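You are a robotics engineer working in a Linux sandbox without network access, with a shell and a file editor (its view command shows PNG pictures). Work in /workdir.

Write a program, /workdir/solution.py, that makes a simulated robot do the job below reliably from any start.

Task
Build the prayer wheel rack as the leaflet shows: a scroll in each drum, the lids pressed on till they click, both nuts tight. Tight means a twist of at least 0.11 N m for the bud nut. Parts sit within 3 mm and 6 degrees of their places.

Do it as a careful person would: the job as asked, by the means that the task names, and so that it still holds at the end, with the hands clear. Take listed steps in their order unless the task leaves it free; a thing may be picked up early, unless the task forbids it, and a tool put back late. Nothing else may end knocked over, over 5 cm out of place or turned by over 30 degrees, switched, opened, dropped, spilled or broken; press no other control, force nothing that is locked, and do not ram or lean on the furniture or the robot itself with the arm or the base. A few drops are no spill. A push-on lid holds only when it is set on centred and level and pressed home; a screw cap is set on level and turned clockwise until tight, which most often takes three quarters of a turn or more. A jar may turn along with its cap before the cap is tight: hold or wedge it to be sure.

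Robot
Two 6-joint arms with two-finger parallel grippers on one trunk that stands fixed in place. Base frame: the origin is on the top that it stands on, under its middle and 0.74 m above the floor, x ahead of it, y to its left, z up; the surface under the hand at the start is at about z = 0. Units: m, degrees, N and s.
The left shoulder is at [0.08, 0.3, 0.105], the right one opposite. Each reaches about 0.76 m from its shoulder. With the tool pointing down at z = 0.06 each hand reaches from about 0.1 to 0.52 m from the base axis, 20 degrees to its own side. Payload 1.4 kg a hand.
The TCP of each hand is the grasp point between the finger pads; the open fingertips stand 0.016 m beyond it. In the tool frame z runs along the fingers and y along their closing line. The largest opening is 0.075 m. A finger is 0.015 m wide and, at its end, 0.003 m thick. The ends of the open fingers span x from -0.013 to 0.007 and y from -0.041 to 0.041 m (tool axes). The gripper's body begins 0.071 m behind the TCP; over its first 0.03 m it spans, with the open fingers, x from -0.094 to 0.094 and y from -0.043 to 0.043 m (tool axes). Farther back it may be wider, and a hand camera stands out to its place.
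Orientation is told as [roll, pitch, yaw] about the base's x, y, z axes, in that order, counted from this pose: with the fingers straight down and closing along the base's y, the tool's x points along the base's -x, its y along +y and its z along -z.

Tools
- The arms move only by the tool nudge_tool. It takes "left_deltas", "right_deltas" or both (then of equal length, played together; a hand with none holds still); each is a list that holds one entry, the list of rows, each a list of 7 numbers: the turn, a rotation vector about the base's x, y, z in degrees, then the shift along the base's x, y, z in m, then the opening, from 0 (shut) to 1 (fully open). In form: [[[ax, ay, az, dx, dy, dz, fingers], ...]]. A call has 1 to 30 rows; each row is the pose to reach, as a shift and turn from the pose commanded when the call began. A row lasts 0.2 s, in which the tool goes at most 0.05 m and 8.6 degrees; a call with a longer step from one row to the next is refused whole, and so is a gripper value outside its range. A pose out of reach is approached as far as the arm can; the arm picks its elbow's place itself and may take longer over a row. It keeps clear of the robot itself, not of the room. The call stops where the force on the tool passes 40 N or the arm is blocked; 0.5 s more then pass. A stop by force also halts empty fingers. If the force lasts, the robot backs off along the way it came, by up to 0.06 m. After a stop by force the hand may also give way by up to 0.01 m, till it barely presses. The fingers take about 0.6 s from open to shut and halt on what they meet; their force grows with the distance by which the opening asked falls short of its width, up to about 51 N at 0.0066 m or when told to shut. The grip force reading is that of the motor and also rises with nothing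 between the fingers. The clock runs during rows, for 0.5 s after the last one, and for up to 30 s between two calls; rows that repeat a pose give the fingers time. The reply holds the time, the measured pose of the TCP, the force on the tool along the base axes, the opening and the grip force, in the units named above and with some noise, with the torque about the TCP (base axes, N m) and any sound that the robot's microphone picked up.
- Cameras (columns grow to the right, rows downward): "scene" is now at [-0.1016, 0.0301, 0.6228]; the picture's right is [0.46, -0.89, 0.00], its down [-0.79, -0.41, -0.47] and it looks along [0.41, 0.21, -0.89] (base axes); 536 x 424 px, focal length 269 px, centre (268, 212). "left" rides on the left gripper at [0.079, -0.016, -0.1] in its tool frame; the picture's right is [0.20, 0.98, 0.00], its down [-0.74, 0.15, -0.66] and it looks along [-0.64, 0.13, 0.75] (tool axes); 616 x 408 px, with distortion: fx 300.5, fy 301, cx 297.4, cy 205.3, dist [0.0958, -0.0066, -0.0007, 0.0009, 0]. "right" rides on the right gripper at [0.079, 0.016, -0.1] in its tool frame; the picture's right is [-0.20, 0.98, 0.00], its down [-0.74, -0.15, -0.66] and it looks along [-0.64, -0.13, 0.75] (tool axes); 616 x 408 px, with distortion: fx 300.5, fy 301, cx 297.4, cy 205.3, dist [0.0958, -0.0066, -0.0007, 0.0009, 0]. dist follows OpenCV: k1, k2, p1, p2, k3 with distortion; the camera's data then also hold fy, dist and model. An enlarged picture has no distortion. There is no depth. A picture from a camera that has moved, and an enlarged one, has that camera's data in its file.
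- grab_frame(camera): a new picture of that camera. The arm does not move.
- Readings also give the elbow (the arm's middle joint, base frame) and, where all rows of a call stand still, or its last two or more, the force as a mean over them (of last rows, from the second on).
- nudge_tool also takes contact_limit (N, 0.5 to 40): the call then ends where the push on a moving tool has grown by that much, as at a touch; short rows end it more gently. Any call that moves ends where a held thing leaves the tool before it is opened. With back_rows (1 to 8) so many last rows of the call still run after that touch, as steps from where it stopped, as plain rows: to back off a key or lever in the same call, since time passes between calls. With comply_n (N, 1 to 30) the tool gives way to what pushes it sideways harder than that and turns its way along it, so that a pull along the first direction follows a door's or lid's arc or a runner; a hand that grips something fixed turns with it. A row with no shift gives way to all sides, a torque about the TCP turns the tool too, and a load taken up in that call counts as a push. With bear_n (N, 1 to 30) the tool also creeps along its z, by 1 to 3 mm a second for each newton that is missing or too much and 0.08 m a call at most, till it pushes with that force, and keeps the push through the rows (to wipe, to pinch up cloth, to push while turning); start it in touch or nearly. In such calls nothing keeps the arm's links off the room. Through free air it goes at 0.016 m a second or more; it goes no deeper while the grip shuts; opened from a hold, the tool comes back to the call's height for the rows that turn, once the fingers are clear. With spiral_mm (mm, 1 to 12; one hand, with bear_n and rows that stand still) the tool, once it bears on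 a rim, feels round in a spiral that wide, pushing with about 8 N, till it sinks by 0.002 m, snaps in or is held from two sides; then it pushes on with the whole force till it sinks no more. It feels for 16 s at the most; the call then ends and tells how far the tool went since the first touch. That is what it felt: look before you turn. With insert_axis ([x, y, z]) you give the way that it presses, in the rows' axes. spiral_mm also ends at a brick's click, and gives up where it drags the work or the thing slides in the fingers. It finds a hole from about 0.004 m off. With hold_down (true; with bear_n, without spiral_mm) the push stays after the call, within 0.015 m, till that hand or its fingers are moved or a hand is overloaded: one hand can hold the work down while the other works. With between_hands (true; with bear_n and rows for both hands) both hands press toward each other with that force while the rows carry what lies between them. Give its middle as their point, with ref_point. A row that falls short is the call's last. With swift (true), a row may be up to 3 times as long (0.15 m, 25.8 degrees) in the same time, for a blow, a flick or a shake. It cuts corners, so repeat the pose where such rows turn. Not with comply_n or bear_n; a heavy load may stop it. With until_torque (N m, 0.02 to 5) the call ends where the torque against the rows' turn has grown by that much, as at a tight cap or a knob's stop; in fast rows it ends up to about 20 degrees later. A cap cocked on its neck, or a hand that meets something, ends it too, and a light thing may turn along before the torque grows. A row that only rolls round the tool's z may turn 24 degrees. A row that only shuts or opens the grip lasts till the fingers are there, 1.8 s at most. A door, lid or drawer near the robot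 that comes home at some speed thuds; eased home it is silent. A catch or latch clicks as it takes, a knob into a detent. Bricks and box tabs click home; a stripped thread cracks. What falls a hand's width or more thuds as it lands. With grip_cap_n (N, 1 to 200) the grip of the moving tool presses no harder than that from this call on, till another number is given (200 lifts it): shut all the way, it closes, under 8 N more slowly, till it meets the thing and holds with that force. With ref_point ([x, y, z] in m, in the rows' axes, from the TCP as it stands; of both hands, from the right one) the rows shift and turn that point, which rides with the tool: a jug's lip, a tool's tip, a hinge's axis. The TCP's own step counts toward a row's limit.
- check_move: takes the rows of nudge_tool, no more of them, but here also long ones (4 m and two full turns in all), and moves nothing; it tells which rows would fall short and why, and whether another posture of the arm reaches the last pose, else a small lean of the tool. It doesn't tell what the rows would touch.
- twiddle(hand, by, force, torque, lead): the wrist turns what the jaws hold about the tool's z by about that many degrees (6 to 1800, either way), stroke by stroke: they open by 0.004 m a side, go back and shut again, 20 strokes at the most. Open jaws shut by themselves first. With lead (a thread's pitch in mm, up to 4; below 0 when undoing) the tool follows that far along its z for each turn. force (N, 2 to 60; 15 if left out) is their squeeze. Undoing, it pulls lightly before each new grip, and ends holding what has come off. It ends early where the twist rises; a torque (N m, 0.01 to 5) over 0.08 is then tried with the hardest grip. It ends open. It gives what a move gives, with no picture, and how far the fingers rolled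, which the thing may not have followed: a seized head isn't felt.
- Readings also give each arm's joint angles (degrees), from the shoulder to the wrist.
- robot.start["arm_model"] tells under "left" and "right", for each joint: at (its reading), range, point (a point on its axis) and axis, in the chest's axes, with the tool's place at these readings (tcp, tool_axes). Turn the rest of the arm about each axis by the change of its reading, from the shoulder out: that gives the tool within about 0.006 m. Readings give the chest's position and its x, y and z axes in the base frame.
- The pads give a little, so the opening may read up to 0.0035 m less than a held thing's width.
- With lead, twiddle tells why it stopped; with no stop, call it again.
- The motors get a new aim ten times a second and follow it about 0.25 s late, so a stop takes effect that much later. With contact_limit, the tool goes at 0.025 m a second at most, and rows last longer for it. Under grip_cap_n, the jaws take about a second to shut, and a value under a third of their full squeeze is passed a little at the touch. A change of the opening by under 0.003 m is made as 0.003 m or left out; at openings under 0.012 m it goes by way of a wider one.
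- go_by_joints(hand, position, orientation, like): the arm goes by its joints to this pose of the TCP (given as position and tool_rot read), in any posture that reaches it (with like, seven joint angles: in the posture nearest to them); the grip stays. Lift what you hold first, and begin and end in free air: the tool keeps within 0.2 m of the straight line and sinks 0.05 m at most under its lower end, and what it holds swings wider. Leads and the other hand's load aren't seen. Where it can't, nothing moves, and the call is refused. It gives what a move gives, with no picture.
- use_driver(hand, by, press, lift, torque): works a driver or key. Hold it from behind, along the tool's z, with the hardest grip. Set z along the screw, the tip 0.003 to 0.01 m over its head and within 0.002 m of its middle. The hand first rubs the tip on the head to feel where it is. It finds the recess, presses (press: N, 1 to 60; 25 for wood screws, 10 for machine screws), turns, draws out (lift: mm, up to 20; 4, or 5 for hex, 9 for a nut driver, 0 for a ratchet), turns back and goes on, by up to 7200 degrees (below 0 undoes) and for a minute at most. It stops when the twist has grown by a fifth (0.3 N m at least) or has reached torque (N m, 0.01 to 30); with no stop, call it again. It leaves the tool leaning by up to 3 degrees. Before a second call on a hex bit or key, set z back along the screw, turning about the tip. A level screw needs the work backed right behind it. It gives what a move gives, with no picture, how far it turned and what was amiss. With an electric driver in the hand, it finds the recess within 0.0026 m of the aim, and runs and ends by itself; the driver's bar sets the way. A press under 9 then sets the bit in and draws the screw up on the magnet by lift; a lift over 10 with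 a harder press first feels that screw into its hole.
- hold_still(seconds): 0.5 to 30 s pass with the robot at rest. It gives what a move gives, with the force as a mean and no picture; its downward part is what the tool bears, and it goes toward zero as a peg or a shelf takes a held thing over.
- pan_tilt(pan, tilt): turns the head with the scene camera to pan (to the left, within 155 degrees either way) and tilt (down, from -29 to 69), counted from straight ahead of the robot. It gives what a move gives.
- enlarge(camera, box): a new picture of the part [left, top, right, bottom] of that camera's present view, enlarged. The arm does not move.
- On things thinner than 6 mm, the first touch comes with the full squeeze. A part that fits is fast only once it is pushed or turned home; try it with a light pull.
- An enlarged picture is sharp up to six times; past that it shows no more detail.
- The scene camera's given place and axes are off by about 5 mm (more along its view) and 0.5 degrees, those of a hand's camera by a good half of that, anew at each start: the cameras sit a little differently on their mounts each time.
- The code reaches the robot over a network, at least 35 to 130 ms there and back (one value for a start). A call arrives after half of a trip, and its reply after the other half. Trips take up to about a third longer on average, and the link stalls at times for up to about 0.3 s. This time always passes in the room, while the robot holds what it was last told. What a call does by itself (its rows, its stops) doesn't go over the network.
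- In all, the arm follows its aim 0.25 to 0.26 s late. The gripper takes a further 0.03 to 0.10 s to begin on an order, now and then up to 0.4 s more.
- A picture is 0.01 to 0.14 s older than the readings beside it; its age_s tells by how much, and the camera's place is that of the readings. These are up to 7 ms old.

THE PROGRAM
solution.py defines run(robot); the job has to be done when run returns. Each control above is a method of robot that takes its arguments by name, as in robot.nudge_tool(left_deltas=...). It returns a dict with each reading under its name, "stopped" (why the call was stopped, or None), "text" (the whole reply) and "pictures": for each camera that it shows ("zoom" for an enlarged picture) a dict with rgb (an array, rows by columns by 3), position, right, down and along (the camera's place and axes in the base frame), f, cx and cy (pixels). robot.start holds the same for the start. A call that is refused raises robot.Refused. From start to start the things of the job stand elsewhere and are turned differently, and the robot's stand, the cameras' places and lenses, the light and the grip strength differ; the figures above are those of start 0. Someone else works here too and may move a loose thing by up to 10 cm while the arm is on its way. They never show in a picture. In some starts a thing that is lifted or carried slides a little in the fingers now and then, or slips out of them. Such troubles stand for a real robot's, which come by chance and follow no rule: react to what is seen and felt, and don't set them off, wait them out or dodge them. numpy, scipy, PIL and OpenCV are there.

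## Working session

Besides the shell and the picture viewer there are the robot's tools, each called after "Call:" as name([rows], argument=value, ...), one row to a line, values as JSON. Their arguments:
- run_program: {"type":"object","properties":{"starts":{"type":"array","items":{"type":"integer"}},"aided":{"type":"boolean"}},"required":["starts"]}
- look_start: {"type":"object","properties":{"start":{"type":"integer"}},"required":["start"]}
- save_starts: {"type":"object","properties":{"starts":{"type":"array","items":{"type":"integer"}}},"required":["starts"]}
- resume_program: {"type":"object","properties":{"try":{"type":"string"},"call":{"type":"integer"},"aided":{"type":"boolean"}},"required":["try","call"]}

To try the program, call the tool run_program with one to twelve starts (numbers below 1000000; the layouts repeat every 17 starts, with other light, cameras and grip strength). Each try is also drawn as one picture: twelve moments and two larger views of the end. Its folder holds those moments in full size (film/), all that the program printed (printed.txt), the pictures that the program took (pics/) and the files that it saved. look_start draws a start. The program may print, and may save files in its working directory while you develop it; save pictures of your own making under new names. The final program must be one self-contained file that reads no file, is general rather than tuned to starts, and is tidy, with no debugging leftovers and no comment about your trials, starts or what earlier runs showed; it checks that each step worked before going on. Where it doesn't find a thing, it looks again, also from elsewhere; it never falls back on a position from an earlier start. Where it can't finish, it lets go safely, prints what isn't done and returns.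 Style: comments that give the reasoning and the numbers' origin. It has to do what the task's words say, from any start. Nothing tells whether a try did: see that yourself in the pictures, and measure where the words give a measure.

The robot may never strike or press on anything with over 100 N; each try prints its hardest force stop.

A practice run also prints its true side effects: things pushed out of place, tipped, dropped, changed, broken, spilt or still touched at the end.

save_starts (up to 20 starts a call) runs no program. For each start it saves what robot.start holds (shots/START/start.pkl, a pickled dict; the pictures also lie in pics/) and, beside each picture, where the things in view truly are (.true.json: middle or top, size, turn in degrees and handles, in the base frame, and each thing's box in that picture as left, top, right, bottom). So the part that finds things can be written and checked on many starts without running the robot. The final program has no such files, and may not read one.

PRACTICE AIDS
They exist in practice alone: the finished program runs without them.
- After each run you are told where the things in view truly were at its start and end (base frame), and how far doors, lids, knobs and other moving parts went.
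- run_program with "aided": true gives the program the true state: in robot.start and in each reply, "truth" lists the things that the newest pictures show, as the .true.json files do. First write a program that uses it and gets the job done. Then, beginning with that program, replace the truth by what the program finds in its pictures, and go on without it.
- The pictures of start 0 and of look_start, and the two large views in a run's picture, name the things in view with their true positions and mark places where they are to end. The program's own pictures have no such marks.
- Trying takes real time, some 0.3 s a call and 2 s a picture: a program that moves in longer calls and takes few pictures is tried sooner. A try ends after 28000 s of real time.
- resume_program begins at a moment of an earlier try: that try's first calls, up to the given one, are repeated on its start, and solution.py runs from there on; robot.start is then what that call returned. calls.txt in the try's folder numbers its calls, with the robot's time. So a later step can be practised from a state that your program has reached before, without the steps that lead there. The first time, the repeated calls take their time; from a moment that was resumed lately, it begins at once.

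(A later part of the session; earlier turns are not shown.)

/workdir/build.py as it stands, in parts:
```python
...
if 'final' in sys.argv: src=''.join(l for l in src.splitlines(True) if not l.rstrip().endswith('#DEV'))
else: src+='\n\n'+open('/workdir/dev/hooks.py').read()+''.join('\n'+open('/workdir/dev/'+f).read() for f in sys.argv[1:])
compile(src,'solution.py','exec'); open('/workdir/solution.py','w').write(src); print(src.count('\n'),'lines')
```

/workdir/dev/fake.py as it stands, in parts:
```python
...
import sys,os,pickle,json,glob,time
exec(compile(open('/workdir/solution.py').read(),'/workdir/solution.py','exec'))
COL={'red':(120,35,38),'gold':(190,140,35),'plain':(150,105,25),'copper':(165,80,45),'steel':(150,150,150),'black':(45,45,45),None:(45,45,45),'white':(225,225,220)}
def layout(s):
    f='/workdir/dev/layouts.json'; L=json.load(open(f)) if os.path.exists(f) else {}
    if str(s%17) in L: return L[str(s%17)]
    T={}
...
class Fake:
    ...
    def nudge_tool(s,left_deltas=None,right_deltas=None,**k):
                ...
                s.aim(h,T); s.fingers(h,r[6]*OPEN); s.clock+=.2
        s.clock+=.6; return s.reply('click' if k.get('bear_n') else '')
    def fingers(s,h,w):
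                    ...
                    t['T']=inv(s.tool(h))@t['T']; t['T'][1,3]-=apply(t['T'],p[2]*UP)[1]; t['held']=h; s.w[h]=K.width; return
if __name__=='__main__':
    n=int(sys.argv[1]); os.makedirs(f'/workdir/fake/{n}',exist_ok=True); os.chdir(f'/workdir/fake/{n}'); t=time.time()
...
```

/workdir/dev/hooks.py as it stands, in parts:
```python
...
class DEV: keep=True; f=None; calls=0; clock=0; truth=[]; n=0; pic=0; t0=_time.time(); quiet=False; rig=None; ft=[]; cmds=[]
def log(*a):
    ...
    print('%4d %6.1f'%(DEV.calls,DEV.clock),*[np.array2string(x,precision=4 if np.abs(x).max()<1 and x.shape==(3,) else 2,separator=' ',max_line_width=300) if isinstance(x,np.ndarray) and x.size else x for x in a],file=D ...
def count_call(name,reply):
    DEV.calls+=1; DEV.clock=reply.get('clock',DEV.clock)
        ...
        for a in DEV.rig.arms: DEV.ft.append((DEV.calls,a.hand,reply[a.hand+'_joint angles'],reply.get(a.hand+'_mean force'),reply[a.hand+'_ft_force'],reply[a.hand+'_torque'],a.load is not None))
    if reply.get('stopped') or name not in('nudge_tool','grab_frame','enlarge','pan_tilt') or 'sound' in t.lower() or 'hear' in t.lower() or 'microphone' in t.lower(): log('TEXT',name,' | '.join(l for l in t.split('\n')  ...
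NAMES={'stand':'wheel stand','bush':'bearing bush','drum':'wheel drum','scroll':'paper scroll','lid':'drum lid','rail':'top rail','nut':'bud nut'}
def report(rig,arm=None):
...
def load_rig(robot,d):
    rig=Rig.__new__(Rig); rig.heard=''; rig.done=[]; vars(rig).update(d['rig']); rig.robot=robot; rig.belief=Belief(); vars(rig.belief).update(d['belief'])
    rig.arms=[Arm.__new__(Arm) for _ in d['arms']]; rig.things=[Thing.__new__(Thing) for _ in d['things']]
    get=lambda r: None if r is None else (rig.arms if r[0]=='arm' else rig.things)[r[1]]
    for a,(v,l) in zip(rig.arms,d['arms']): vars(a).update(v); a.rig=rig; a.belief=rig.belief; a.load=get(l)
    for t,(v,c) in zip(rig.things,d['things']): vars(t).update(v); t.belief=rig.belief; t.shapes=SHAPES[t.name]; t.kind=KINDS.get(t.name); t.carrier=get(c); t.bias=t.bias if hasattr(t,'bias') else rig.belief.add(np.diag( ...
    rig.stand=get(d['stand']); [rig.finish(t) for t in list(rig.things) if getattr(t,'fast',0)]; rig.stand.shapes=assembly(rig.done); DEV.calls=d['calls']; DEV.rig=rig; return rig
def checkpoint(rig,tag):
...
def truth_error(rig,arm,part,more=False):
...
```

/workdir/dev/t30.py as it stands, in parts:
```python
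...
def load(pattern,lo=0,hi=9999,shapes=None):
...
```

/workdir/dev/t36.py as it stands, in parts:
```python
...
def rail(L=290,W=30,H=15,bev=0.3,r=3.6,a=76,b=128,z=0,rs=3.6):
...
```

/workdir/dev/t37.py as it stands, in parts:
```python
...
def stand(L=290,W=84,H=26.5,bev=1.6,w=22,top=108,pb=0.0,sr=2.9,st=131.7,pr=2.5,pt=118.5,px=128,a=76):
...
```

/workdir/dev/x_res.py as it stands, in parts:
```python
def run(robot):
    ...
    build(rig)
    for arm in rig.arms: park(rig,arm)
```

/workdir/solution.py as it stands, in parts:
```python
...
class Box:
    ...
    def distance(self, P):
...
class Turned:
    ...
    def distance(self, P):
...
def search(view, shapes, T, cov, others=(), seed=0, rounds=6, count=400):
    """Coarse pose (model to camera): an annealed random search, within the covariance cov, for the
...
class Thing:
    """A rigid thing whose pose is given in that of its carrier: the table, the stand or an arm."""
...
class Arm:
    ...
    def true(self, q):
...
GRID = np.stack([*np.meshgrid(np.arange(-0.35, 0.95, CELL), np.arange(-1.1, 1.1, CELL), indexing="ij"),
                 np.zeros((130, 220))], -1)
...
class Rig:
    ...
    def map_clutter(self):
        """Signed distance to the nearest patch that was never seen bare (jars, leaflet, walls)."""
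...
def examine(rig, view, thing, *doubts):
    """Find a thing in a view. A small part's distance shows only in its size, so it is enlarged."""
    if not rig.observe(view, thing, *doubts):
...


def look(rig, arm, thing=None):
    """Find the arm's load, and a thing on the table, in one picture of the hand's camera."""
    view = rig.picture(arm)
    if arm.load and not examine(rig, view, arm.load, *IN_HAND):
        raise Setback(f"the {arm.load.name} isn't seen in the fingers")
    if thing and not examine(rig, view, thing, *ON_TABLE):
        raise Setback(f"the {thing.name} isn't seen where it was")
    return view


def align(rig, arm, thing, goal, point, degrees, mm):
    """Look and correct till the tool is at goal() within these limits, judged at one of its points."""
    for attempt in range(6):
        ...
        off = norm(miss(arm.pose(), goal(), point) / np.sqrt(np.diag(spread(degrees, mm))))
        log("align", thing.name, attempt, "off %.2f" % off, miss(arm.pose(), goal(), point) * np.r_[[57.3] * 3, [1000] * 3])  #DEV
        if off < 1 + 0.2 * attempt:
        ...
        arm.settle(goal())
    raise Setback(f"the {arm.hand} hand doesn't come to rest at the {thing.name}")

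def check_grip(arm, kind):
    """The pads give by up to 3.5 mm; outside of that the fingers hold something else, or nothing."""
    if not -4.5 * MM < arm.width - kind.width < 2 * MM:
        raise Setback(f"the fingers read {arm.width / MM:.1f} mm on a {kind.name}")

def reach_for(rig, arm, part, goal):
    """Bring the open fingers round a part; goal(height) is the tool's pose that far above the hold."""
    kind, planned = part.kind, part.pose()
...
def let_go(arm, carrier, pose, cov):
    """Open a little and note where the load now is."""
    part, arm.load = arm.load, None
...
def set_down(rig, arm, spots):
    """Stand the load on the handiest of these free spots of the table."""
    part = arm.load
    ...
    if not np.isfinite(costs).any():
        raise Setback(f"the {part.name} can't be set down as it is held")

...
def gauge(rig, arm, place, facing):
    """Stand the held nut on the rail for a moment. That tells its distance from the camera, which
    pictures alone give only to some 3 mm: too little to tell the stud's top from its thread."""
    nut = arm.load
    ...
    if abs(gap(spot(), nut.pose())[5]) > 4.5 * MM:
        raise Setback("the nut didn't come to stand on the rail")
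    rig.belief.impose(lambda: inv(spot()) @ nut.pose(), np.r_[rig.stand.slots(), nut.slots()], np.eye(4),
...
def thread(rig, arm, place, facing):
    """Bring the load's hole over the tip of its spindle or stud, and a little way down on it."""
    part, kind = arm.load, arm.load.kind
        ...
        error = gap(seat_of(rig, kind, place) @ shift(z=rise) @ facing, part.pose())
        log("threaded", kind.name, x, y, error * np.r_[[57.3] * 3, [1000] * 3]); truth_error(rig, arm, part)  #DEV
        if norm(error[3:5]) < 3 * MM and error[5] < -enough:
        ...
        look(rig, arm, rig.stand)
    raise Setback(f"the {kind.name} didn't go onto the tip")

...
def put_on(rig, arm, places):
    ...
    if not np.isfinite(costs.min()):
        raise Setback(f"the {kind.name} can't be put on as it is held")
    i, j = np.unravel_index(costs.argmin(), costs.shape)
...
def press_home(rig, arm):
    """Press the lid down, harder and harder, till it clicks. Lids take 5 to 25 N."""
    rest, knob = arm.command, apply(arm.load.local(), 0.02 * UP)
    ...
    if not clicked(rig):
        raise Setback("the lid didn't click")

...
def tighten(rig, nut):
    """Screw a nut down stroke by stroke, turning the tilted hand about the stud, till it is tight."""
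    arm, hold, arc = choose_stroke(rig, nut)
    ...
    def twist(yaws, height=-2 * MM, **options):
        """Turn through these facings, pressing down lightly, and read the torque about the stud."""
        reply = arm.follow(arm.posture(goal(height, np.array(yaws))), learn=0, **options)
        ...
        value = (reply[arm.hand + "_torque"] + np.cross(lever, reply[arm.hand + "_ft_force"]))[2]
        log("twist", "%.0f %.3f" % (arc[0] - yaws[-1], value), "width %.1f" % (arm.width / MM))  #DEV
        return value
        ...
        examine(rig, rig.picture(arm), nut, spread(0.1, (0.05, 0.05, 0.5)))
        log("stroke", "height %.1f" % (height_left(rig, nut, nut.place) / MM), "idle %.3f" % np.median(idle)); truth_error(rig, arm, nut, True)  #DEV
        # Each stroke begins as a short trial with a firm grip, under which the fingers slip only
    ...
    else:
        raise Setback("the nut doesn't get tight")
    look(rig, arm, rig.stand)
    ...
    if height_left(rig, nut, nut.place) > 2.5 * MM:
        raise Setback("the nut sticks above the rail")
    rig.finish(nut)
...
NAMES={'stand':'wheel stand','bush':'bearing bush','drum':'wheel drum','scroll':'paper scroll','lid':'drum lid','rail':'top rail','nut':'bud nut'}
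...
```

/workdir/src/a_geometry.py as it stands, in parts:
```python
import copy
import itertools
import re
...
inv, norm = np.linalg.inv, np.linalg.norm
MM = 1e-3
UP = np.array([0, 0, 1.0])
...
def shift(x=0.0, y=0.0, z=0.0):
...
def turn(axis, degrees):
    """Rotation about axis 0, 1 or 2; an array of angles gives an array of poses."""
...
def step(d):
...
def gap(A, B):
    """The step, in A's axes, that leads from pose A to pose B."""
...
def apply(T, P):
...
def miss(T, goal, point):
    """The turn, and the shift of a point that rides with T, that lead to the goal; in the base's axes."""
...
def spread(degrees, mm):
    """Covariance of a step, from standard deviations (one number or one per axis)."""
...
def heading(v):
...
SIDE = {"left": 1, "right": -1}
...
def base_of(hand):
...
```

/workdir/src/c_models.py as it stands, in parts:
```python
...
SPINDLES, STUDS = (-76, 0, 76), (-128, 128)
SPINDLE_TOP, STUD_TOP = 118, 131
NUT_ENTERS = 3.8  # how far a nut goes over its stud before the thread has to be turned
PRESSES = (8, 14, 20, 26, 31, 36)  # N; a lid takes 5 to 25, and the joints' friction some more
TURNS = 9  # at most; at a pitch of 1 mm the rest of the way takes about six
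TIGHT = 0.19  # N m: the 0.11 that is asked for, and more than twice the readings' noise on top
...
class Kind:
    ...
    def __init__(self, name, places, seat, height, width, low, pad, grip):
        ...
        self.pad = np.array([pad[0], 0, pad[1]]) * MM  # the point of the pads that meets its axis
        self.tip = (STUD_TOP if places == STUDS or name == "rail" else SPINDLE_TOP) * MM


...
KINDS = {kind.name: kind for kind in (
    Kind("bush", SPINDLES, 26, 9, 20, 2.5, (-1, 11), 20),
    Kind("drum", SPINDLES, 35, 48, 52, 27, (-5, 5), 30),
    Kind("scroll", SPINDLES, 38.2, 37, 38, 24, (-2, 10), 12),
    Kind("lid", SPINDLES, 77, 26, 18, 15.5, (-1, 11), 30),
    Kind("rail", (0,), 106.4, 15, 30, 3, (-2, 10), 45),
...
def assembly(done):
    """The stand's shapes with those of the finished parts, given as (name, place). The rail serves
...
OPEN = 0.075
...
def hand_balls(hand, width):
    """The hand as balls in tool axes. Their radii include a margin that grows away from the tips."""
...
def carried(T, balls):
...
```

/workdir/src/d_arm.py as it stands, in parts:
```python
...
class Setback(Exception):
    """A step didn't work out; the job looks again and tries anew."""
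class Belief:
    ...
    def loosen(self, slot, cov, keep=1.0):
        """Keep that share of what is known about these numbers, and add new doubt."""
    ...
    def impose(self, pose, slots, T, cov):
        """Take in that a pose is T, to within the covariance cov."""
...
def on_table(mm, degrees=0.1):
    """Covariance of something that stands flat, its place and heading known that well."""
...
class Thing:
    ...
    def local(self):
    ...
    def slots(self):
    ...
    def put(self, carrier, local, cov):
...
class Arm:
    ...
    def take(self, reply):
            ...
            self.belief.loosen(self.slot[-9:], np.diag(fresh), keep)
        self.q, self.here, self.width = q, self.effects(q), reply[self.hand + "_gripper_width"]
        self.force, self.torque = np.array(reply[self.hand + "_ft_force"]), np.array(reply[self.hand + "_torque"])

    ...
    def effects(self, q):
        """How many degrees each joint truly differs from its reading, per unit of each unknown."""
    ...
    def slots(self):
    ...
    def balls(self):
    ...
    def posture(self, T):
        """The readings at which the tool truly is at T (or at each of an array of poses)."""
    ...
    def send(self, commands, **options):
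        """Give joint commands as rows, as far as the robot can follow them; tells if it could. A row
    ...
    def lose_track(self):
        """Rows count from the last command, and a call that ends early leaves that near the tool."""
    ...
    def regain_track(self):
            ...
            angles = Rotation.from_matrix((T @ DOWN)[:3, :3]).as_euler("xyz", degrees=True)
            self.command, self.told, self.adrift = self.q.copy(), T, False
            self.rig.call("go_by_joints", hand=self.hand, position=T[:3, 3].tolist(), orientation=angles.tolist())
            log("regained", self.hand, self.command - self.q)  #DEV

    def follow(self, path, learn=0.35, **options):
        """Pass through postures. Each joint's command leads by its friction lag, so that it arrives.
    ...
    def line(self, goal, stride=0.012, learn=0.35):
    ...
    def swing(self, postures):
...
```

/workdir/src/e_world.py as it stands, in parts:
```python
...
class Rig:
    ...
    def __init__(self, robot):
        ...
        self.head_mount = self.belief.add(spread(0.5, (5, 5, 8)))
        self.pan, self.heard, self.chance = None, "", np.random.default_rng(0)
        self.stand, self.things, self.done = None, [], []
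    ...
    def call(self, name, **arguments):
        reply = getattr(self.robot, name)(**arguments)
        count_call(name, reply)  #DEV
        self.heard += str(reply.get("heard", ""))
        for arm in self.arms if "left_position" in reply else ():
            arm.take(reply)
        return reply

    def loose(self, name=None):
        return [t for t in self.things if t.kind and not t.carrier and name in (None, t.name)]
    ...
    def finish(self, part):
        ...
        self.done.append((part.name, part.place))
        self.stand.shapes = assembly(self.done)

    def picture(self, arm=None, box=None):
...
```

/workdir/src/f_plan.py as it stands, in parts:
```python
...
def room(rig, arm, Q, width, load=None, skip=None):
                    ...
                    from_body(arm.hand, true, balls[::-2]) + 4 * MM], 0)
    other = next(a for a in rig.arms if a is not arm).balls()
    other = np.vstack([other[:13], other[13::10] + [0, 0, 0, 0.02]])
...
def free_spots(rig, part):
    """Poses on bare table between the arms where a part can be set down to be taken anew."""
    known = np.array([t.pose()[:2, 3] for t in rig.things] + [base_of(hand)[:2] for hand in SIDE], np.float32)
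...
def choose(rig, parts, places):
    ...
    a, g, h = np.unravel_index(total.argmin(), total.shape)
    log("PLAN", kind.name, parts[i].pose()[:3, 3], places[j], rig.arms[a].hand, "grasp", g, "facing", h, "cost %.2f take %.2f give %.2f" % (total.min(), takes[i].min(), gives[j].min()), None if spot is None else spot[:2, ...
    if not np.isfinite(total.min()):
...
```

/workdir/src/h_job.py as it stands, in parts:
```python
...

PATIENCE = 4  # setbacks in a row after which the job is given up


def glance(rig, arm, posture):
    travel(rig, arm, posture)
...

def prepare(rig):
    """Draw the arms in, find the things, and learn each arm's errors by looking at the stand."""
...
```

```bash
cd /workdir; cat > src/g_skills.py <<'EOF'


# ---------------------------------------------------------------------------------------------
# Handling. Every move near a part ends with a picture and is corrected from it.
# ---------------------------------------------------------------------------------------------

def examine(rig, view, thing, *doubts):
    """Find a thing in a view. A small part's distance shows only in its size, so it is enlarged."""
    if not rig.observe(view, thing, *doubts):
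        return False
    if thing.name in ROUND:
        middle = apply(thing.pose(), thing.kind.height / 2 * UP)
        rig.observe(rig.closer(view, middle, 0.042 if thing.name == "drum" else 0.03), thing)
    return True


def look(rig, arm, thing=None):
    """Find the arm's load, and a thing on the table, in one picture of the hand's camera."""
    view = rig.picture(arm)
    if arm.load and not examine(rig, view, arm.load, *IN_HAND):
        raise Setback(f"the {arm.load.name} isn't seen in the fingers")
    if thing:
        planned = thing.pose()
        if not examine(rig, view, thing, *ON_TABLE):
            raise Setback(f"the {thing.name} isn't seen where it was")
        if norm((thing.pose() - planned)[:3, 3]) > 0.015:  # more than the plan's margins allow for
            raise Setback(f"the {thing.name} isn't where the move was planned")
    return view


def align(rig, arm, thing, goal, point, degrees, mm):
    """Look and correct till the tool is at goal() within these limits, judged at one of its points."""
    for attempt in range(6):
        look(rig, arm, thing)
        off = norm(miss(arm.pose(), goal(), point) / np.sqrt(np.diag(spread(degrees, mm))))
        log("align", thing.name, attempt, "off %.2f" % off, miss(arm.pose(), goal(), point) * np.r_[[57.3] * 3, [1000] * 3])  #DEV
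        if off < 1 + 0.2 * attempt:
            return
        arm.settle(goal())
    raise Setback(f"the {arm.hand} hand doesn't come to rest at the {thing.name}")


def rise(arm, height):
    """Lift the hand straight up; it leans only from where the wrist can't go on without."""
    heights = np.linspace(0, height, int(height / 0.015) + 2)[1:]
    arm.follow(arm.posture(lifted(arm, np.array([shift(z=z) for z in heights]) @ arm.pose(), 0)), learn=0)


def check_grip(arm, kind):
    """The pads give by up to 3.5 mm; outside of that the fingers hold something else, or nothing."""
    if not -4.5 * MM < arm.width - kind.width < 2 * MM:
        raise Setback(f"the fingers read {arm.width / MM:.1f} mm on a {kind.name}")


def reach_for(rig, arm, part, goal):
    """Bring the open fingers round a part; goal(height) is the tool's pose that far above the hold."""
    kind, arm.aim = part.kind, goal()
    park(rig, rig.other(arm))
    arm.opening = open_width(kind) / OPEN
    travel(rig, arm, arm.posture(lifted(arm, goal(), 0.06)))
    look(rig, arm, part)
    above = kind.height - kind.low + 0.008  # the fingertips just clear the part's top
    arm.line(goal(above))
    align(rig, arm, part, lambda: goal(above), kind.pad, 3, (4, 4, 5))
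    arm.line(goal(), 0.008)
    align(rig, arm, part, goal, kind.pad, 2, (2.2, 2.2, 2))


def grip(rig, arm, part, hold, facing):
    kind = part.kind
    reach_for(rig, arm, part, lambda height=0.0: shift(z=height) @ part.pose() @ facing @ hold)
    # The pads centre the part and square it to themselves; its other offsets stay as they were.
    offset = gap(inv(hold), inv(arm.pose()) @ part.pose() @ facing) * [0, 1, 0, 1, 0, 1]
    arm.set_fingers(0, kind.grip)
    log("grip", kind.name, arm.width)  #DEV
    check_grip(arm, kind)
    part.put(arm, inv(hold) @ step(offset), spread((0.7, 1.2, 0.5), (1.2, 0.5, 1.2)))
    arm.load = part


def take(rig, arm, part, hold, facing):
    grip(rig, arm, part, hold, facing)
    rise(arm, 0.06)
    check_grip(arm, part.kind)
    look(rig, arm)
    log("held", part.name, gap(inv(hold), part.local()) * np.r_[[57.3] * 3, [1000] * 3])  #DEV


def let_go(arm, carrier, pose, cov):
    """Open a little and note where the load now is."""
    part, arm.load = arm.load, None
    part.put(carrier, pose, cov)
    arm.set_fingers(part.kind.width + 0.007)


def set_down(rig, arm, spots):
    """Stand the load on the handiest of these free spots of the table."""
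    part = arm.load
    poses = np.reshape([spot @ headings(part.kind) for spot in spots], (-1, 4, 4))
    costs = table_costs(rig, arm, part.kind, shift(z=2 * MM) @ poses @ inv(part.local()))
    if not np.isfinite(costs).any():
        raise Setback(f"the {part.name} can't be set down as it is held")

    def goal(height):
        return shift(z=height) @ poses[costs.argmin()] @ inv(part.local())

    arm.aim = goal(0)
    travel(rig, arm, arm.posture(lifted(arm, goal(0), 0.06)))
    check_grip(arm, part.kind)
    view = look(rig, arm)
    for landmark in rig.loose() + [rig.stand]:  # they tell how high the hand truly is here
        if rig.in_sight(view, landmark):
            rig.observe(view, landmark)
    arm.line(goal(0.012))
    arm.line(goal(-3 * MM), 0.005, learn=0)
    pose = part.pose()
    log("set down", part.name, pose[:3, 3])  #DEV
    if pose[2, 3] > 6 * MM:
        raise Setback(f"the {part.name} doesn't get down to the table")
    let_go(arm, None, shift(*pose[:2, 3]) @ turn(2, heading(pose[:3, 0])), on_table(2, 1))
    rise(arm, 0.06)
    look(rig, arm, part)


def gauge(rig, arm, place, facing):
    """Stand the held nut on the rail for a moment. That tells its distance from the camera, which
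    pictures alone give only to some 3 mm: too little to tell the stud's top from its thread."""
    nut = arm.load

    def spot():  # midway between the stud and the next hole
        return seat_of(rig, nut.kind, 0.8 * place) @ facing

    arm.line(shift(z=0.008) @ spot() @ inv(nut.local()))
    look(rig, arm, rig.stand)
    arm.line(shift(z=-0.005) @ spot() @ inv(nut.local()), 0.004, learn=0)
    look(rig, arm, rig.stand)
    log("gauge", gap(spot(), nut.pose()) * np.r_[[57.3] * 3, [1000] * 3]); truth_error(rig, arm, nut)  #DEV
    if abs(gap(spot(), nut.pose())[5]) > 4.5 * MM:
        raise Setback("the nut didn't come to stand on the rail")
    rig.belief.impose(lambda: inv(spot()) @ nut.pose(), np.r_[rig.stand.slots(), nut.slots()], np.eye(4),
                      spread((1, 1, 90), (100, 100, 0.2)))
    log("gauged", gap(spot(), nut.pose()) * np.r_[[57.3] * 3, [1000] * 3], rig.belief.x[nut.bias]); truth_error(rig, arm, nut)  #DEV
    rise(arm, 0.018)


def thread(rig, arm, place, facing):
    """Bring the load's hole over the tip of its spindle or stud, and a little way down on it."""
    part, kind = arm.load, arm.load.kind
    tip = kind.tip - kind.seat

    def goal(height, offset=np.eye(4)):
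        return shift(z=height) @ seat_of(rig, kind, place) @ facing @ offset @ inv(part.local())

    arm.aim = goal(0)
    travel(rig, arm, arm.posture(lifted(arm, goal(tip + 0.008), 0.016)))
    check_grip(arm, kind)
    look(rig, arm, rig.stand)
    if kind.name == "nut":
        gauge(rig, arm, place, facing)
    push, enough = (6 * MM, NUT_ENTERS / 2 * MM) if kind.name == "nut" else (9 * MM, 3.5 * MM)
    # A hole catches the pointed tip within 2.4 mm or more. The camera looks along the part's x and
    # is least sure of that, so after a miss the aim is shifted that way first.
    for x, y in ((0, 0), (2, 0), (-2, 0), (0, 2), (0, -2), (4, 0), (-4, 0)):
        offset = shift(x * MM, y * MM)
        arm.settle(goal(tip + 0.005, offset))
        align(rig, arm, rig.stand, lambda: goal(tip + 0.005, offset), part.local()[:3, 3],
              (1.5, 1.5, 0.4) if kind.name == "rail" else (1.5, 1.5, 10), (0.9, 0.9, 3))
        truth_error(rig, arm, part); checkpoint(rig, "hover " + kind.name)  #DEV
        arm.line(goal(tip - push, offset), 0.004, learn=0)
        check_grip(arm, kind)
        rig.belief.loosen(rig.stand.slot, on_table(0.5, 0.2))
        look(rig, arm, rig.stand)
        error = gap(seat_of(rig, kind, place) @ shift(z=tip) @ facing, part.pose())
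        log("threaded", kind.name, x, y, error * np.r_[[57.3] * 3, [1000] * 3]); truth_error(rig, arm, part)  #DEV
        if norm(error[3:5]) < 3 * MM and error[5] < -enough:
            part.place = place
            return
        arm.line(goal(tip + 0.008, offset), learn=0)
        look(rig, arm, rig.stand)
    raise Setback(f"the {kind.name} didn't go onto the tip")


def height_left(rig, part):
    """How far above its seat a part on the stand is."""
    return (part.pose() - seat_of(rig, part.kind, part.place))[2, 3]


def press_home(rig, arm):
    """Press the lid down, harder and harder, till it clicks."""
    rest, knob = arm.command, apply(arm.load.local(), 0.02 * UP)
    for force in PRESSES:
        if not rig.clicked:
            arm.send([rest + arm.bearing(arm.q, knob, force)] * 3)
            log("press", force, arm.force, rig.clicked)  #DEV
    arm.send([rest] * 2)


def leave(rig, arm):
    """Let go of a part on its spindle or stud, and see that it lies where it should."""
    part, kind = arm.load, arm.load.kind
    facing = turn(2, heading((inv(rig.stand.pose()) @ part.pose())[:3, 0]))
    let_go(arm, rig.stand, shift(part.place * MM, 0, kind.rest) @ facing, spread((0.5, 0.5, 0.1), (0.4, 0.4, 1)))
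    rig.belief.loosen(rig.stand.slot, on_table(0.7, 0.3))
    view = rig.picture(arm)
    rig.observe(view, rig.stand)
    seen = examine(rig, view, part, 0.0, spread((2, 2, 0.1), (1, 1, 10)))
    log("SEATED", kind.name, part.place, seen, part.local()[:3, 3] / MM); truth_error(rig, arm, part)  #DEV
    # The drum's rim, 8 mm above the scroll's top, can pass for it.
    if part.local()[2, 3] - kind.rest > (12 if kind.name == "scroll" else 3) * MM:
        raise Setback(f"the {kind.name} sticks above its seat")
    if kind.name == "lid" and not rig.clicked:
        raise Setback("the lid didn't click")
    if kind.name != "nut":
        rig.finish(part)


def seat(rig, arm, drop=0.0):
    """Lower a threaded part to that far above its seat, and leave it. The spindle guides it now,
    and knows better than the camera where it belongs, so the hand just goes straight down."""
    part, kind = arm.load, arm.load.kind
    arm.line(shift(z=drop + kind.rest - kind.seat - height_left(rig, part)) @ arm.pose(), 0.01, learn=0)
    checkpoint(rig, "lowered " + kind.name)  #DEV
    if kind.name == "lid":
        press_home(rig, arm)
    leave(rig, arm)
    rise(arm, max(kind.tip - kind.seat - drop, kind.height) - kind.low + 0.025)


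def put_on(rig, arm, places):
    """Put the load on the handiest of these places of the stand."""
    part, kind = arm.load, arm.load.kind
    poses = np.array([seat_of(rig, kind, place) @ headings(kind) for place in places]) @ inv(part.local())
    costs, drops = seat_costs(rig, arm, kind, poses)
    if not np.isfinite(costs.min()):
        raise Setback(f"the {kind.name} can't be put on as it is held")
    i, j = np.unravel_index(costs.argmin(), costs.shape)
    log("put_on", kind.name, places[i], "facing", j, "drop", drops[i, j], "cost %.2f" % costs.min())  #DEV
    thread(rig, arm, places[i], headings(kind)[j])
    seat(rig, arm, drops[i, j])


def reseat(rig, part):
    """Take a part anew where it was left on its spindle, and push it the rest of the way."""
    arm, hold, facing = choose_hold(rig, part)
    grip(rig, arm, part, hold, facing)
    seat(rig, arm)


def tighten(rig, nut):
    """Screw a nut down stroke by stroke, turning the tilted hand about the stud, till it is tight."""
    arm, hold, arc = choose_stroke(rig, nut)
    kind = nut.kind

    def goal(height=0.0, yaw=arc[0]):
        return shift(z=height) @ nut.pose() @ turn(2, yaw) @ hold

    def twist(yaws, height=-2 * MM, **options):
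        """Turn through these facings, pressing down lightly, and read the torque about the stud."""
        arm.follow(arm.posture(goal(height, np.array(yaws))), learn=0, **options)
        value = (arm.torque + np.cross((arm.pose() - nut.pose())[:3, 3], arm.force))[2]
        log("twist", "%.0f %.3f" % (arc[0] - yaws[-1], value), "width %.1f" % (arm.width / MM))  #DEV
        return value

    reach_for(rig, arm, nut, goal)
    free = [twist([yaw], 0) for yaw in arc[1:5]][1:]  # what the joints' friction alone reads
    arm.follow(arm.posture(goal(0, arc[4::-1])))
    for _ in range(int(TURNS * 360 / (arc[0] - arc[-1]))):
        checkpoint(rig, "stroke")  #DEV
        align(rig, arm, rig.stand, goal, kind.pad, 3, (2.2, 2.2, 2.5))
        examine(rig, rig.picture(arm), nut, spread(0.1, (0.05, 0.05, 0.5)))
        log("stroke", "height %.1f" % (height_left(rig, nut) / MM), "idle %.3f" % np.median(free)); truth_error(rig, arm, nut, True)  #DEV
        # Each stroke begins as a short trial with a firm grip, under which the fingers slip only
        # at 0.3 N m or more. If the nut is free, the rest is turned with a grip that slips at a
        # quarter of that, so that the loose stand isn't dragged round when the nut meets the rail.
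        arm.set_fingers(0, 35)
        check_grip(arm, kind)
        idle, yaw = np.median(free), arc[2]
        extra = [twist(arc[1:3]) - idle]
        while extra[-1] > TIGHT / 2.5 and sorted([0] + extra)[-2] < TIGHT and len(extra) < 7:
            yaw -= 3
            extra.append(twist([yaw]) - idle)
        tight = sorted([0] + extra)[-2] >= TIGHT  # twice, for one reading may be a stray one
        if not tight:
            free += [idle + extra[-1]] * bool(extra[-1] < TIGHT / 2.5)
            twist(np.r_[yaw, arc[arc < yaw]], grip_cap_n=8)
        arm.set_fingers(kind.width + 0.012)
        if tight:
            break
        arm.follow(arm.posture(goal(0, arc[::-1])), learn=0)
    else:
        raise Setback("the nut doesn't get tight")
    look(rig, arm, rig.stand)
    log("TIGHT", np.array(extra), "height %.1f" % (height_left(rig, nut) / MM)); truth_error(rig, arm, nut, True)  #DEV
    if height_left(rig, nut) > 2.5 * MM:
        raise Setback("the nut sticks above the rail")
    rig.finish(nut)
    rise(arm, 0.05)
EOF
python - <<'EOF'
import sys; sys.path.insert(0,'/workdir/dev'); from ed import *
sub('a_geometry.py','import copy\n','import contextlib\nimport copy\n')
sub('c_models.py','''        self.tip = (STUD_TOP if places == STUDS or name == "rail" else SPINDLE_TOP) * MM
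''','''        self.tip = (STUD_TOP if name in ("rail", "nut") else SPINDLE_TOP) * MM
        self.rest = self.tip - NUT_ENTERS * MM if name == "nut" else self.seat  # where it is let go
''')
sub('e_world.py','self.pan, self.heard, self.chance = None, "", np.random.default_rng(0)','self.pan, self.clicked, self.chance = None, False, np.random.default_rng(0)')
sub('e_world.py','''        reply = getattr(self.robot, name)(**arguments)
        count_call(name, reply)  #DEV
        self.heard += str(reply.get("heard", ""))
''','''        try:
            reply = getattr(self.robot, name)(**arguments)
        except self.robot.Refused as refusal:
            raise Setback(f"{name} was refused: {refusal}") from refusal
        count_call(name, reply)  #DEV
        self.clicked |= bool(re.search("snap|click", str(reply.get("heard"))))
''')
sub('e_world.py','''    def loose(self, name=None):''','''    def other(self, arm):
        return self.arms[arm is self.arms[0]]

    def loose(self, name=None):''')
sub('e_world.py','''        self.stand.shapes = assembly(self.done)
''','''        self.stand.shapes, self.clicked = assembly(self.done), False
        for arm in self.arms:
            arm.aim, arm.shunned = None, []
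''')
sub('f_plan.py','other = next(a for a in rig.arms if a is not arm).balls()','other = rig.other(arm).balls()')
sub('d_arm.py','''        self.q, self.here, self.width = q, self.effects(q), reply[self.hand + "_gripper_width"]
''','''        self.q, self.angles, self.here, self.width = q, list(j), self.effects(q), reply[self.hand + "_gripper_width"]
''')
sub('d_arm.py','''            self.command, self.told, self.adrift = self.q.copy(), T, False
            self.rig.call("go_by_joints", hand=self.hand, position=T[:3, 3].tolist(), orientation=angles.tolist())
''','''            command = self.q.copy()
            self.rig.call("go_by_joints", hand=self.hand, position=T[:3, 3].tolist(),
                          orientation=angles.tolist(), like=self.angles)
            self.command, self.told, self.adrift = command, T, False
''')
cut('h_job.py','PATIENCE = 4','def glance','''PATIENCE = 8  # setbacks in a row after which the job is given up


''')
cut('h_job.py','def prepare(rig):',None,'''def calibrate(rig, arm):
    """Learn an arm's errors by looking at the stand from three postures, at first from well clear."""
    visited = []
    for margin in (0.07, 0.05, 0.04):
        Q = outlooks(rig, arm, apply(rig.stand.pose(), 0.05 * UP), (0.26, 0.33, 0.42, 0.52), margin)
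        if len(Q):
            novelty = np.min([norm(Q - q, axis=1) for q in visited], 0) if visited else -norm(Q - tucked(arm, 0), axis=1)
            visited.append(Q[np.argmax(np.minimum(novelty, 70) - 0.1 * norm(Q - arm.q, axis=1))])
            with contextlib.suppress(Setback):
                travel(rig, arm, visited[-1])
                rig.observe(rig.picture(arm), rig.stand, *ON_TABLE)
            report(rig, arm)  #DEV


def prepare(rig):
    """Draw the arms in, out of the scene camera's way, and find the things."""
    for arm in rig.arms:
        rig.observe_fingers(rig.picture(arm))
        start = arm.pose()
        arm.swing([arm.posture(lifted(arm, shift(*-0.08 * (start[:3, 3] - base_of(arm.hand))) @ start, 0.05)),
                   tucked(arm, arm.q[0])])
    for outward in (60, 0, 30):
        if not rig.stand:
            for arm in rig.arms:
                arm.swing([tucked(arm, outward * SIDE[arm.hand])])
            rig.survey()
    if not rig.stand:
        raise Setback("the stand wasn't found")
    for arm in rig.arms:
        calibrate(rig, arm)
        if any(map(rig.missing, KINDS)):  # with the arm over here, what it hid comes into view
            view = rig.overview(60 * SIDE[arm.hand])
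            rig.scan(view)
            rig.note_table(view)
        park(rig, arm)
    explore(rig, KINDS)


def advance(rig, kind, setbacks):
    """Do the next thing that brings a part of this kind nearer to being fast in its place."""
    places = rig.open_places(kind.name)
    holder = next((arm for arm in rig.arms if arm.load), None)
    if holder and setbacks % 2:
        put_on(rig, holder, places)
    elif holder:  # a second try didn't help, so the part is taken anew
        set_down(rig, holder, free_spots(rig, holder.load))
    elif rig.seated(kind.name):
        (tighten if kind.name == "nut" else reseat)(rig, rig.seated(kind.name)[0])
    elif rig.loose(kind.name):
        part, place, arm, hold, facing, spot = choose(rig, rig.loose(kind.name), places)
        take(rig, arm, part, hold, facing)
        if spot is None:
            put_on(rig, arm, [place])
        else:
            set_down(rig, arm, [spot])
    else:
        raise Setback(f"no {kind.name} is to be found")


def back_off(rig, arm):
    """Lift a hand clear of whatever it was at. It keeps its load, unless that is on the stand."""
    if arm.aim is not None:
        arm.shunned, arm.aim = arm.shunned + [arm.aim], None
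    if arm.load and arm.load.place is not None:
        with contextlib.suppress(Setback):  # if it isn't home, it stays on the list
            leave(rig, arm)
    if arm.load:
        try:
            check_grip(arm, arm.load.kind)
        except Setback:
            rig.things.remove(arm.load)
            arm.load = None
    if not arm.load and arm.opening == 0:
        arm.set_fingers(arm.width + 0.012)
    low = carried(arm.pose(), hand_balls(arm.hand, arm.width))[:, 2].min()
    low = min(low, arm.load.pose()[2, 3]) if arm.load else low
    if low < 0.15:  # the stand with its nuts is that high
        rise(arm, 0.16 - low)
        arm.lose_track()
    park(rig, arm)


def recover(rig, kind):
    """Clear the hands out of the way and look at everything again."""
    for arm in rig.arms:
        back_off(rig, arm)
    rig.searched[:] = False
    rig.survey()
    explore(rig, [kind.name])


def build(rig):
    """Put the parts on kind by kind. Whatever goes wrong, the answer is to back off and look again."""
    for kind in KINDS.values():
        setbacks, troubled = 0, False
        while rig.open_places(kind.name):
            done = len(rig.done)
            try:
                if troubled:
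                    troubled = False
                    recover(rig, kind)
                else:
                    checkpoint(rig, kind.name)  #DEV
                    advance(rig, kind, setbacks)
            except (Setback, ValueError, IndexError) as trouble:
                log("SETBACK", trouble, "" if isinstance(trouble, Setback) else crash())  #DEV
                print(f"{kind.name}: {trouble}")
                setbacks, troubled = setbacks + 1, True
                if setbacks > PATIENCE:
                    return
            setbacks *= len(rig.done) == done


def stow(rig):
    """Leave both hands empty and clear of the work."""
    for arm in rig.arms:
        for _ in range(3):
            with contextlib.suppress(Setback):
                back_off(rig, arm)
                if not arm.load:
                    break
                set_down(rig, arm, free_spots(rig, arm.load))


def run(robot):
    rig = Rig(robot)
    try:
        prepare(rig)
    except Setback as trouble:
        log("SETBACK", trouble)  #DEV
        print(f"at the start: {trouble}")
    report(rig)  #DEV
    if rig.stand:
        build(rig)
        stow(rig)
    undone = [f"{len(rig.open_places(name))} x {name}" for name in KINDS if rig.open_places(name)]
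    print("Not done: " + ", ".join(undone) if undone else "The rack is built.")
    log("FINISHED", undone, "real %.0f cpu %.0f" % (_time.time() - DEV.t0, _time.process_time()))  #DEV
''')
sub('/workdir/dev/hooks.py',"def count_call(name,reply):","def crash():\n    import traceback; return 'CRASH '+traceback.format_exc().replace('\\n',' | ')[-900:]\ndef count_call(name,reply):")
sub('/workdir/dev/hooks.py',"rig.heard=''; rig.done=[];","rig.clicked=False; rig.chance=np.random.default_rng(0); rig.done=[];")
sub('/workdir/dev/hooks.py',"vars(a).update(v); a.rig=rig;","a.aim=None; a.shunned=[]; vars(a).update(v); a.rig=rig;")
sub('/workdir/dev/hooks.py',"DEV.calls=d['calls']; DEV.rig=rig; return rig","DEV.calls=d['calls']; DEV.rig=rig; [a.take(robot.start) for a in rig.arms if robot and 'left_position' in robot.start]; return rig")
sub('/workdir/dev/hooks.py',"name not in('nudge_tool','grab_frame','enlarge','pan_tilt')","name not in('nudge_tool','grab_frame','enlarge','pan_tilt','check_move')")
sub('/workdir/dev/x_res.py',"    for arm in rig.arms: park(rig,arm)","    stow(rig); log('FINISHED',rig.done)")
sub('/workdir/dev/fake.py',"s.clock+=.6; return s.reply('click' if k.get('bear_n') else '')","s.clock+=.6; r=s.reply(); r['heard']='snap' if any(t['held'] and t['name']=='lid' and s.pose(t)[2,3]<0.075 for t in s.things) and s.clock-getattr(s,'t',0)>0 and len(rows)==3 else None; return r")
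EOF
python build.py; python build.py final; python build.py; grep -n "heard" solution.py | head
```

```text
2052 lines
1949 lines
2052 lines
943:        self.clicked |= bool(re.search("snap|click", str(reply.get("heard"))))
```

```bash
cd /workdir; grep -l "choose(" dev/t*.py; ls -t dev | head -8; cat dev/t36.py | head -40; python -c "
import json; L=json.load(open('dev/layouts.json'))
import collections
for k,v in L.items(): print(k,len(v),dict(collections.Counter(t[0] for t in v)) if len(v)!=16 else '')
"; ls runs | tail -30 | tr '\n' ' '
```

```text
fake.py
x_res.py
hooks.py
slides.py
layouts.json
t41.py
t42.py
t40.py
exec(open('/workdir/dev/lib.py').read())
def rail(L=290,W=30,H=15,bev=0.3,r=3.6,a=76,b=128,z=0,rs=3.6):
    S=[Box((0,0,z+H/2),(L,W,H),bevel=bev)]+[Ring(r,z+H,x) for x in (-a,0,a)]+[Ring(rs,z+H,x) for x in(-b,b)]
    return S
obs=[]
for f in sorted(glob.glob('runs/018_start1/fits/*rail*.pkl')):
    vw,S,prior,T,cov,oth=load_fit(f); obs.append([vw,T,spread(3,10),T,oth])
print(len(obs))
d=refine(rail,dict(L=290,W=30,H=15,bev=.3,r=3.6,a=76,b=128,z=0,rs=3.6),['L','W','H','r','rs'],obs,prior=1)
done=[(k,p) for k in('drum','lid') for p in SPINDLES]
scr=assembly(done)[8:]
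for s in scr: s.colour=None
def both(**k): return SHAPES['stand']+scr+rail(**k)
obs=[]
for f in sorted(glob.glob('runs/019_start1/fits/*stand*.pkl'))[:40:2]:
    vw,S,prior,T,cov,oth=load_fit(f); obs.append([vw,T,spread(3,10),T,oth])
for f in sorted(glob.glob('runs/018_start1/fits/0[67]*stand*.pkl'))[::4]:
    vw,S,prior,T,cov,oth=load_fit(f); obs.append([vw,T,spread(3,10),T,[o for o in oth if o[1] is SHAPES['nut'] or isinstance(o[1][0],Wedge)]])
d['z']=107
d=refine(both,d,['L','W','H','r','z'],obs,prior=1)
ims=[]
for o in (obs[1],obs[25]):
    F=fit(o[0],both(**d),o[1],o[3],o[2],o[4]); ims.append(marks(o[0],F[0],3,(0,0,440,170)))
cv2.imwrite('/tmp/m.png',np.vstack(ims))
0 15 {'stand': 1, 'bush': 3, 'drum': 3, 'scroll': 3, 'rail': 1, 'lid': 2, 'nut': 2}
1 16 
2 16 
3 16 
4 16 
5 15 {'stand': 1, 'bush': 3, 'drum': 3, 'scroll': 3, 'rail': 1, 'lid': 3, 'nut': 1}
6 16 
7 14 {'stand': 1, 'bush': 2, 'drum': 3, 'scroll': 3, 'rail': 1, 'lid': 2, 'nut': 2}
8 16 
9 16 
10 16 
11 16 
12 16 
13 16 
14 15 {'stand': 1, 'bush': 2, 'drum': 3, 'scroll': 3, 'rail': 1, 'lid': 3, 'nut': 2}
15 16 
16 16 
011_start18 011_start35 012_start1 013_start1 013_start20 014_start1 015_start1 015_start3 016_start1 016_start3 017_start1 018_start1 019_start1 020_start1 021_start1 022_start102 022_start104 022_start105 022_start106 022_start107 022_start108 022_start109 022_start111 022_start112 022_start113 022_start114 022_start115 023_start1 024_start1 024_start3 
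```

```bash
cd /workdir; cat > dev/plan_test.py <<'EOF'
"""python dev/plan_test.py L [seed]: the whole job without pictures; the belief is the truth"""
import sys
exec(open('/workdir/dev/fake.py').read().split("if __name__")[0].replace("exec(compile(open('/workdir/solution.py').read(),'/workdir/solution.py','exec'))","exec(open('/workdir/dev/lib.py').read())"))
class Stub(Fake):
    def render(s,c,box=None): return s.S['pictures'][c]
    def fingers(s,h,w): s.w[h]=w if w>0 else WIDTH[0]
    def nudge_tool(s,**k):
        r=Fake.nudge_tool(s,**k); r['heard']='snap' if WIDTH[0]==KINDS['lid'].width else None; return r
WIDTH=[0]
def look(rig,arm,thing=None): return None
def examine(*a): return True
Rig.observe=lambda *a: True
Rig.picture=lambda *a: None
Rig.in_sight=lambda *a: False
Rig.survey=lambda *a: None
def explore(*a): pass
def truth_error(*a): pass
def checkpoint(*a): pass
_reach=reach_for
def reach_for(rig,arm,part,goal): WIDTH[0]=part.kind.width; _reach(rig,arm,part,goal)
def gauge(*a): pass
def tighten(rig,nut):
    arm,hold,arc=choose_stroke(rig,nut); reach_for(rig,arm,nut,lambda height=0.0: shift(z=height)@nut.pose()@turn(2,arc[0])@hold); rig.finish(nut); rise(arm,0.05)
def setup(L,seed):
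    R=Stub(L+17*seed)
    for h in SIDE: R.off[h]*=0
    rig=Rig(R); rng=np.random.default_rng(seed*17+L)
    for a in rig.arms: rig.belief.x[a.slot]=rng.multivariate_normal(np.zeros(len(a.slot)),a.unknown)*0.7*bool(seed)
    for k,x,y,yaw in layout(L):
        t=Thing(rig.belief,k,shift(x,y)@turn(2,yaw),on_table(1)); rig.things.append(t)
        if k=='stand': rig.stand=t
    seen={}
    for f in glob.glob(f'/workdir/shots/{L}/pics/*.true.json'):
        for t in json.load(open(f))['things']:
            if t['name'] not in NAMES.values() and 'size' in t and 'centre' in t: seen[(t['name'],tuple(t['centre']))]=t
    for t in seen.values():
        if max(t['size'])<0.6: rig.covered|=Box((0,0,0),np.array(t['size'])/MM).distance(apply(inv(shift(*t['centre'][:2])@turn(2,t.get('yaw',0))),GRID))<0.005
    rig.bare=~rig.covered; rig.map_clutter()
    for k in KINDS:
        n=sum(t.name==k for t in rig.things)
        if n<len(KINDS[k].places):
            t=Thing(rig.belief,k,np.eye(4),on_table(1)); t.anchor=free_spots(rig,t)[0]; rig.things.append(t)
    for a in rig.arms: a.swing([tucked(a,a.q[0]),tucked(a,60*SIDE[a.hand])])
    return rig
if __name__=='__main__':
    L=int(sys.argv[1]); seed=int(sys.argv[2]) if sys.argv[2:] else 0
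    os.makedirs(f'/workdir/fake/p{L}_{seed}',exist_ok=True); os.chdir(f'/workdir/fake/p{L}_{seed}'); t0=time.time()
    rig=setup(L,seed); import io
    with contextlib.redirect_stdout(io.StringIO()) as out: build(rig); stow(rig)
    print(L,seed,'done',len(rig.done),'clock %.0f real %.0f'%(rig.robot.clock,time.time()-t0),out.getvalue().replace('\n',' | ')[:420],flush=True)
EOF
export OMP_NUM_THREADS=1; time python dev/plan_test.py 1; grep PLAN fake/p1_0/log.txt | cut -c1-150
```

```text
1 0 done 15 clock 460 real 35 lid: the right hand doesn't come to rest at the stand | lid: the right hand doesn't come to rest at the stand | lid: the right hand doesn't come to rest at the stand | 
   4    7.4 PLAN bush [ 0.126 -0.015  0.   ] 76 left grasp 6 facing 4 cost 1.14 take 0.22 give 0.81 None
  30   33.0 PLAN bush [0.118 0.113 0.   ] 0 left grasp 5 facing 25 cost 1.26 take 0.22 give 0.83 None
  52   52.2 PLAN bush [0.349  0.0501 0.    ] -76 left grasp 4 facing 0 cost 2.10 take 0.64 give 1.43 None
  74   72.2 PLAN drum [ 0.198 -0.161  0.   ] 76 left grasp 6 facing 24 cost 0.21 take 0.03 give 0.09 None
  98   94.0 PLAN drum [0.11  0.483 0.   ] 0 left grasp 5 facing 27 cost 0.25 take 0.10 give 0.06 None
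 122  121.2 PLAN drum [0.201 0.335 0.   ] -76 left grasp 5 facing 8 cost 0.73 take 0.18 give 0.41 None
 144  144.6 PLAN scroll [0.401 0.543 0.   ] -76 left grasp 5 facing 21 cost 2.33 take 0.01 give 2.30 None
 168  168.8 PLAN scroll [ 0.202 -0.349  0.   ] 76 right grasp 5 facing 20 cost 2.68 take 0.16 give 2.18 None
 197  196.2 PLAN scroll [ 0.273 -0.276  0.   ] 0 right grasp 6 facing 19 cost 2.51 take 0.07 give 2.20 None
 221  218.4 PLAN lid [ 0.334 -0.166  0.   ] 76 right grasp 5 facing 5 cost 0.50 take 0.02 give 0.39 None
 245  238.2 PLAN lid [ 0.517 -0.254  0.   ] 0 right grasp 6 facing 15 cost 0.54 take 0.03 give 0.37 None
 271  260.6 PLAN lid [0.375 0.128 0.   ] -76 right grasp 6 facing 22 cost 0.98 take 0.42 give 0.35 None
 339  327.2 PLAN lid [ 0.4197 -0.0897  0.    ] -76 right grasp 7 facing 0 cost 1.74 take 0.03 give 0.47 None
 392  376.0 PLAN rail [0.195 0.059 0.   ] 0 right grasp 18 facing 1 cost 1.87 take 1.51 give 0.22 None
 418  396.6 PLAN nut [ 0.403 -0.193  0.   ] 128 right grasp 6 facing 10 cost 1.61 take 0.21 give 1.20 None
 449  424.0 PLAN nut [0.408 0.439 0.   ] -128 left grasp 6 facing 4 cost 1.62 take 0.20 give 1.13 None
real	0m35.610s
user	0m35.266s
sys	0m0.222s
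```

```bash
cd /workdir; sed -i 's/^def gauge(\*a): pass/def gauge(*a): pass\ndef align(*a): pass\nLOADED=LOADED*0/' dev/plan_test.py; export OMP_NUM_THREADS=1; seq 0 16 | xargs -P2 -I{} python dev/plan_test.py {} 1 2>&1 | sort -n
```

```text
0 1 done 15 clock 358 real 27 
1 1 done 15 clock 358 real 36 
2 1 done 15 clock 355 real 29 
3 1 done 15 clock 361 real 30 nut: a pose is out of reach | 
4 1 done 5 clock 237 real 24 drum: a pose is out of reach | drum: a pose is out of reach | drum: a pose is out of reach | drum: a pose is out of reach | drum: a pose is out of reach | drum: a pose is out of reach | drum: a pose is out of reach | drum: a pose is out of reach | drum: a pose is out of reach | 
5 1 done 2 clock 57 real 13 bush: no arm can take the bush to its place | bush: no arm can take the bush to its place | bush: no arm can take the bush to its place | bush: no arm can take the bush to its place | bush: no arm can take the bush to its place | bush: no arm can take the bush to its place | bush: no arm can take the bush to its place | bush: no arm can take the bush to its place | bush: no arm can take the bush to its place | 
6 1 done 15 clock 355 real 30 nut: a pose is out of reach | nut: a pose is out of reach | 
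7 1 done 15 clock 363 real 37 nut: a pose is out of reach | nut: a pose is out of reach | 
8 1 done 5 clock 121 real 14 drum: no arm can take the drum to its place | drum: no arm can take the drum to its place | drum: no arm can take the drum to its place | drum: no arm can take the drum to its place | drum: no arm can take the drum to its place | drum: no arm can take the drum to its place | drum: no arm can take the drum to its place | drum: no arm can take the drum to its place | drum: no arm can take the drum to its place | 
9 1 done 15 clock 402 real 36 nut: a pose is out of reach | nut: a pose is out of reach | nut: a pose is out of reach | 
10 1 done 15 clock 371 real 32 nut: a pose is out of reach | 
11 1 done 15 clock 406 real 40 nut: a pose is out of reach | 
12 1 done 15 clock 361 real 27 
13 1 done 15 clock 352 real 26 
14 1 done 15 clock 361 real 30 
15 1 done 15 clock 348 real 30 
16 1 done 5 clock 207 real 18 drum: a pose is out of reach | drum: a pose is out of reach | drum: a pose is out of reach | drum: a pose is out of reach | drum: a pose is out of reach | drum: a pose is out of reach | drum: a pose is out of reach | drum: a pose is out of reach | drum: a pose is out of reach | 
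```

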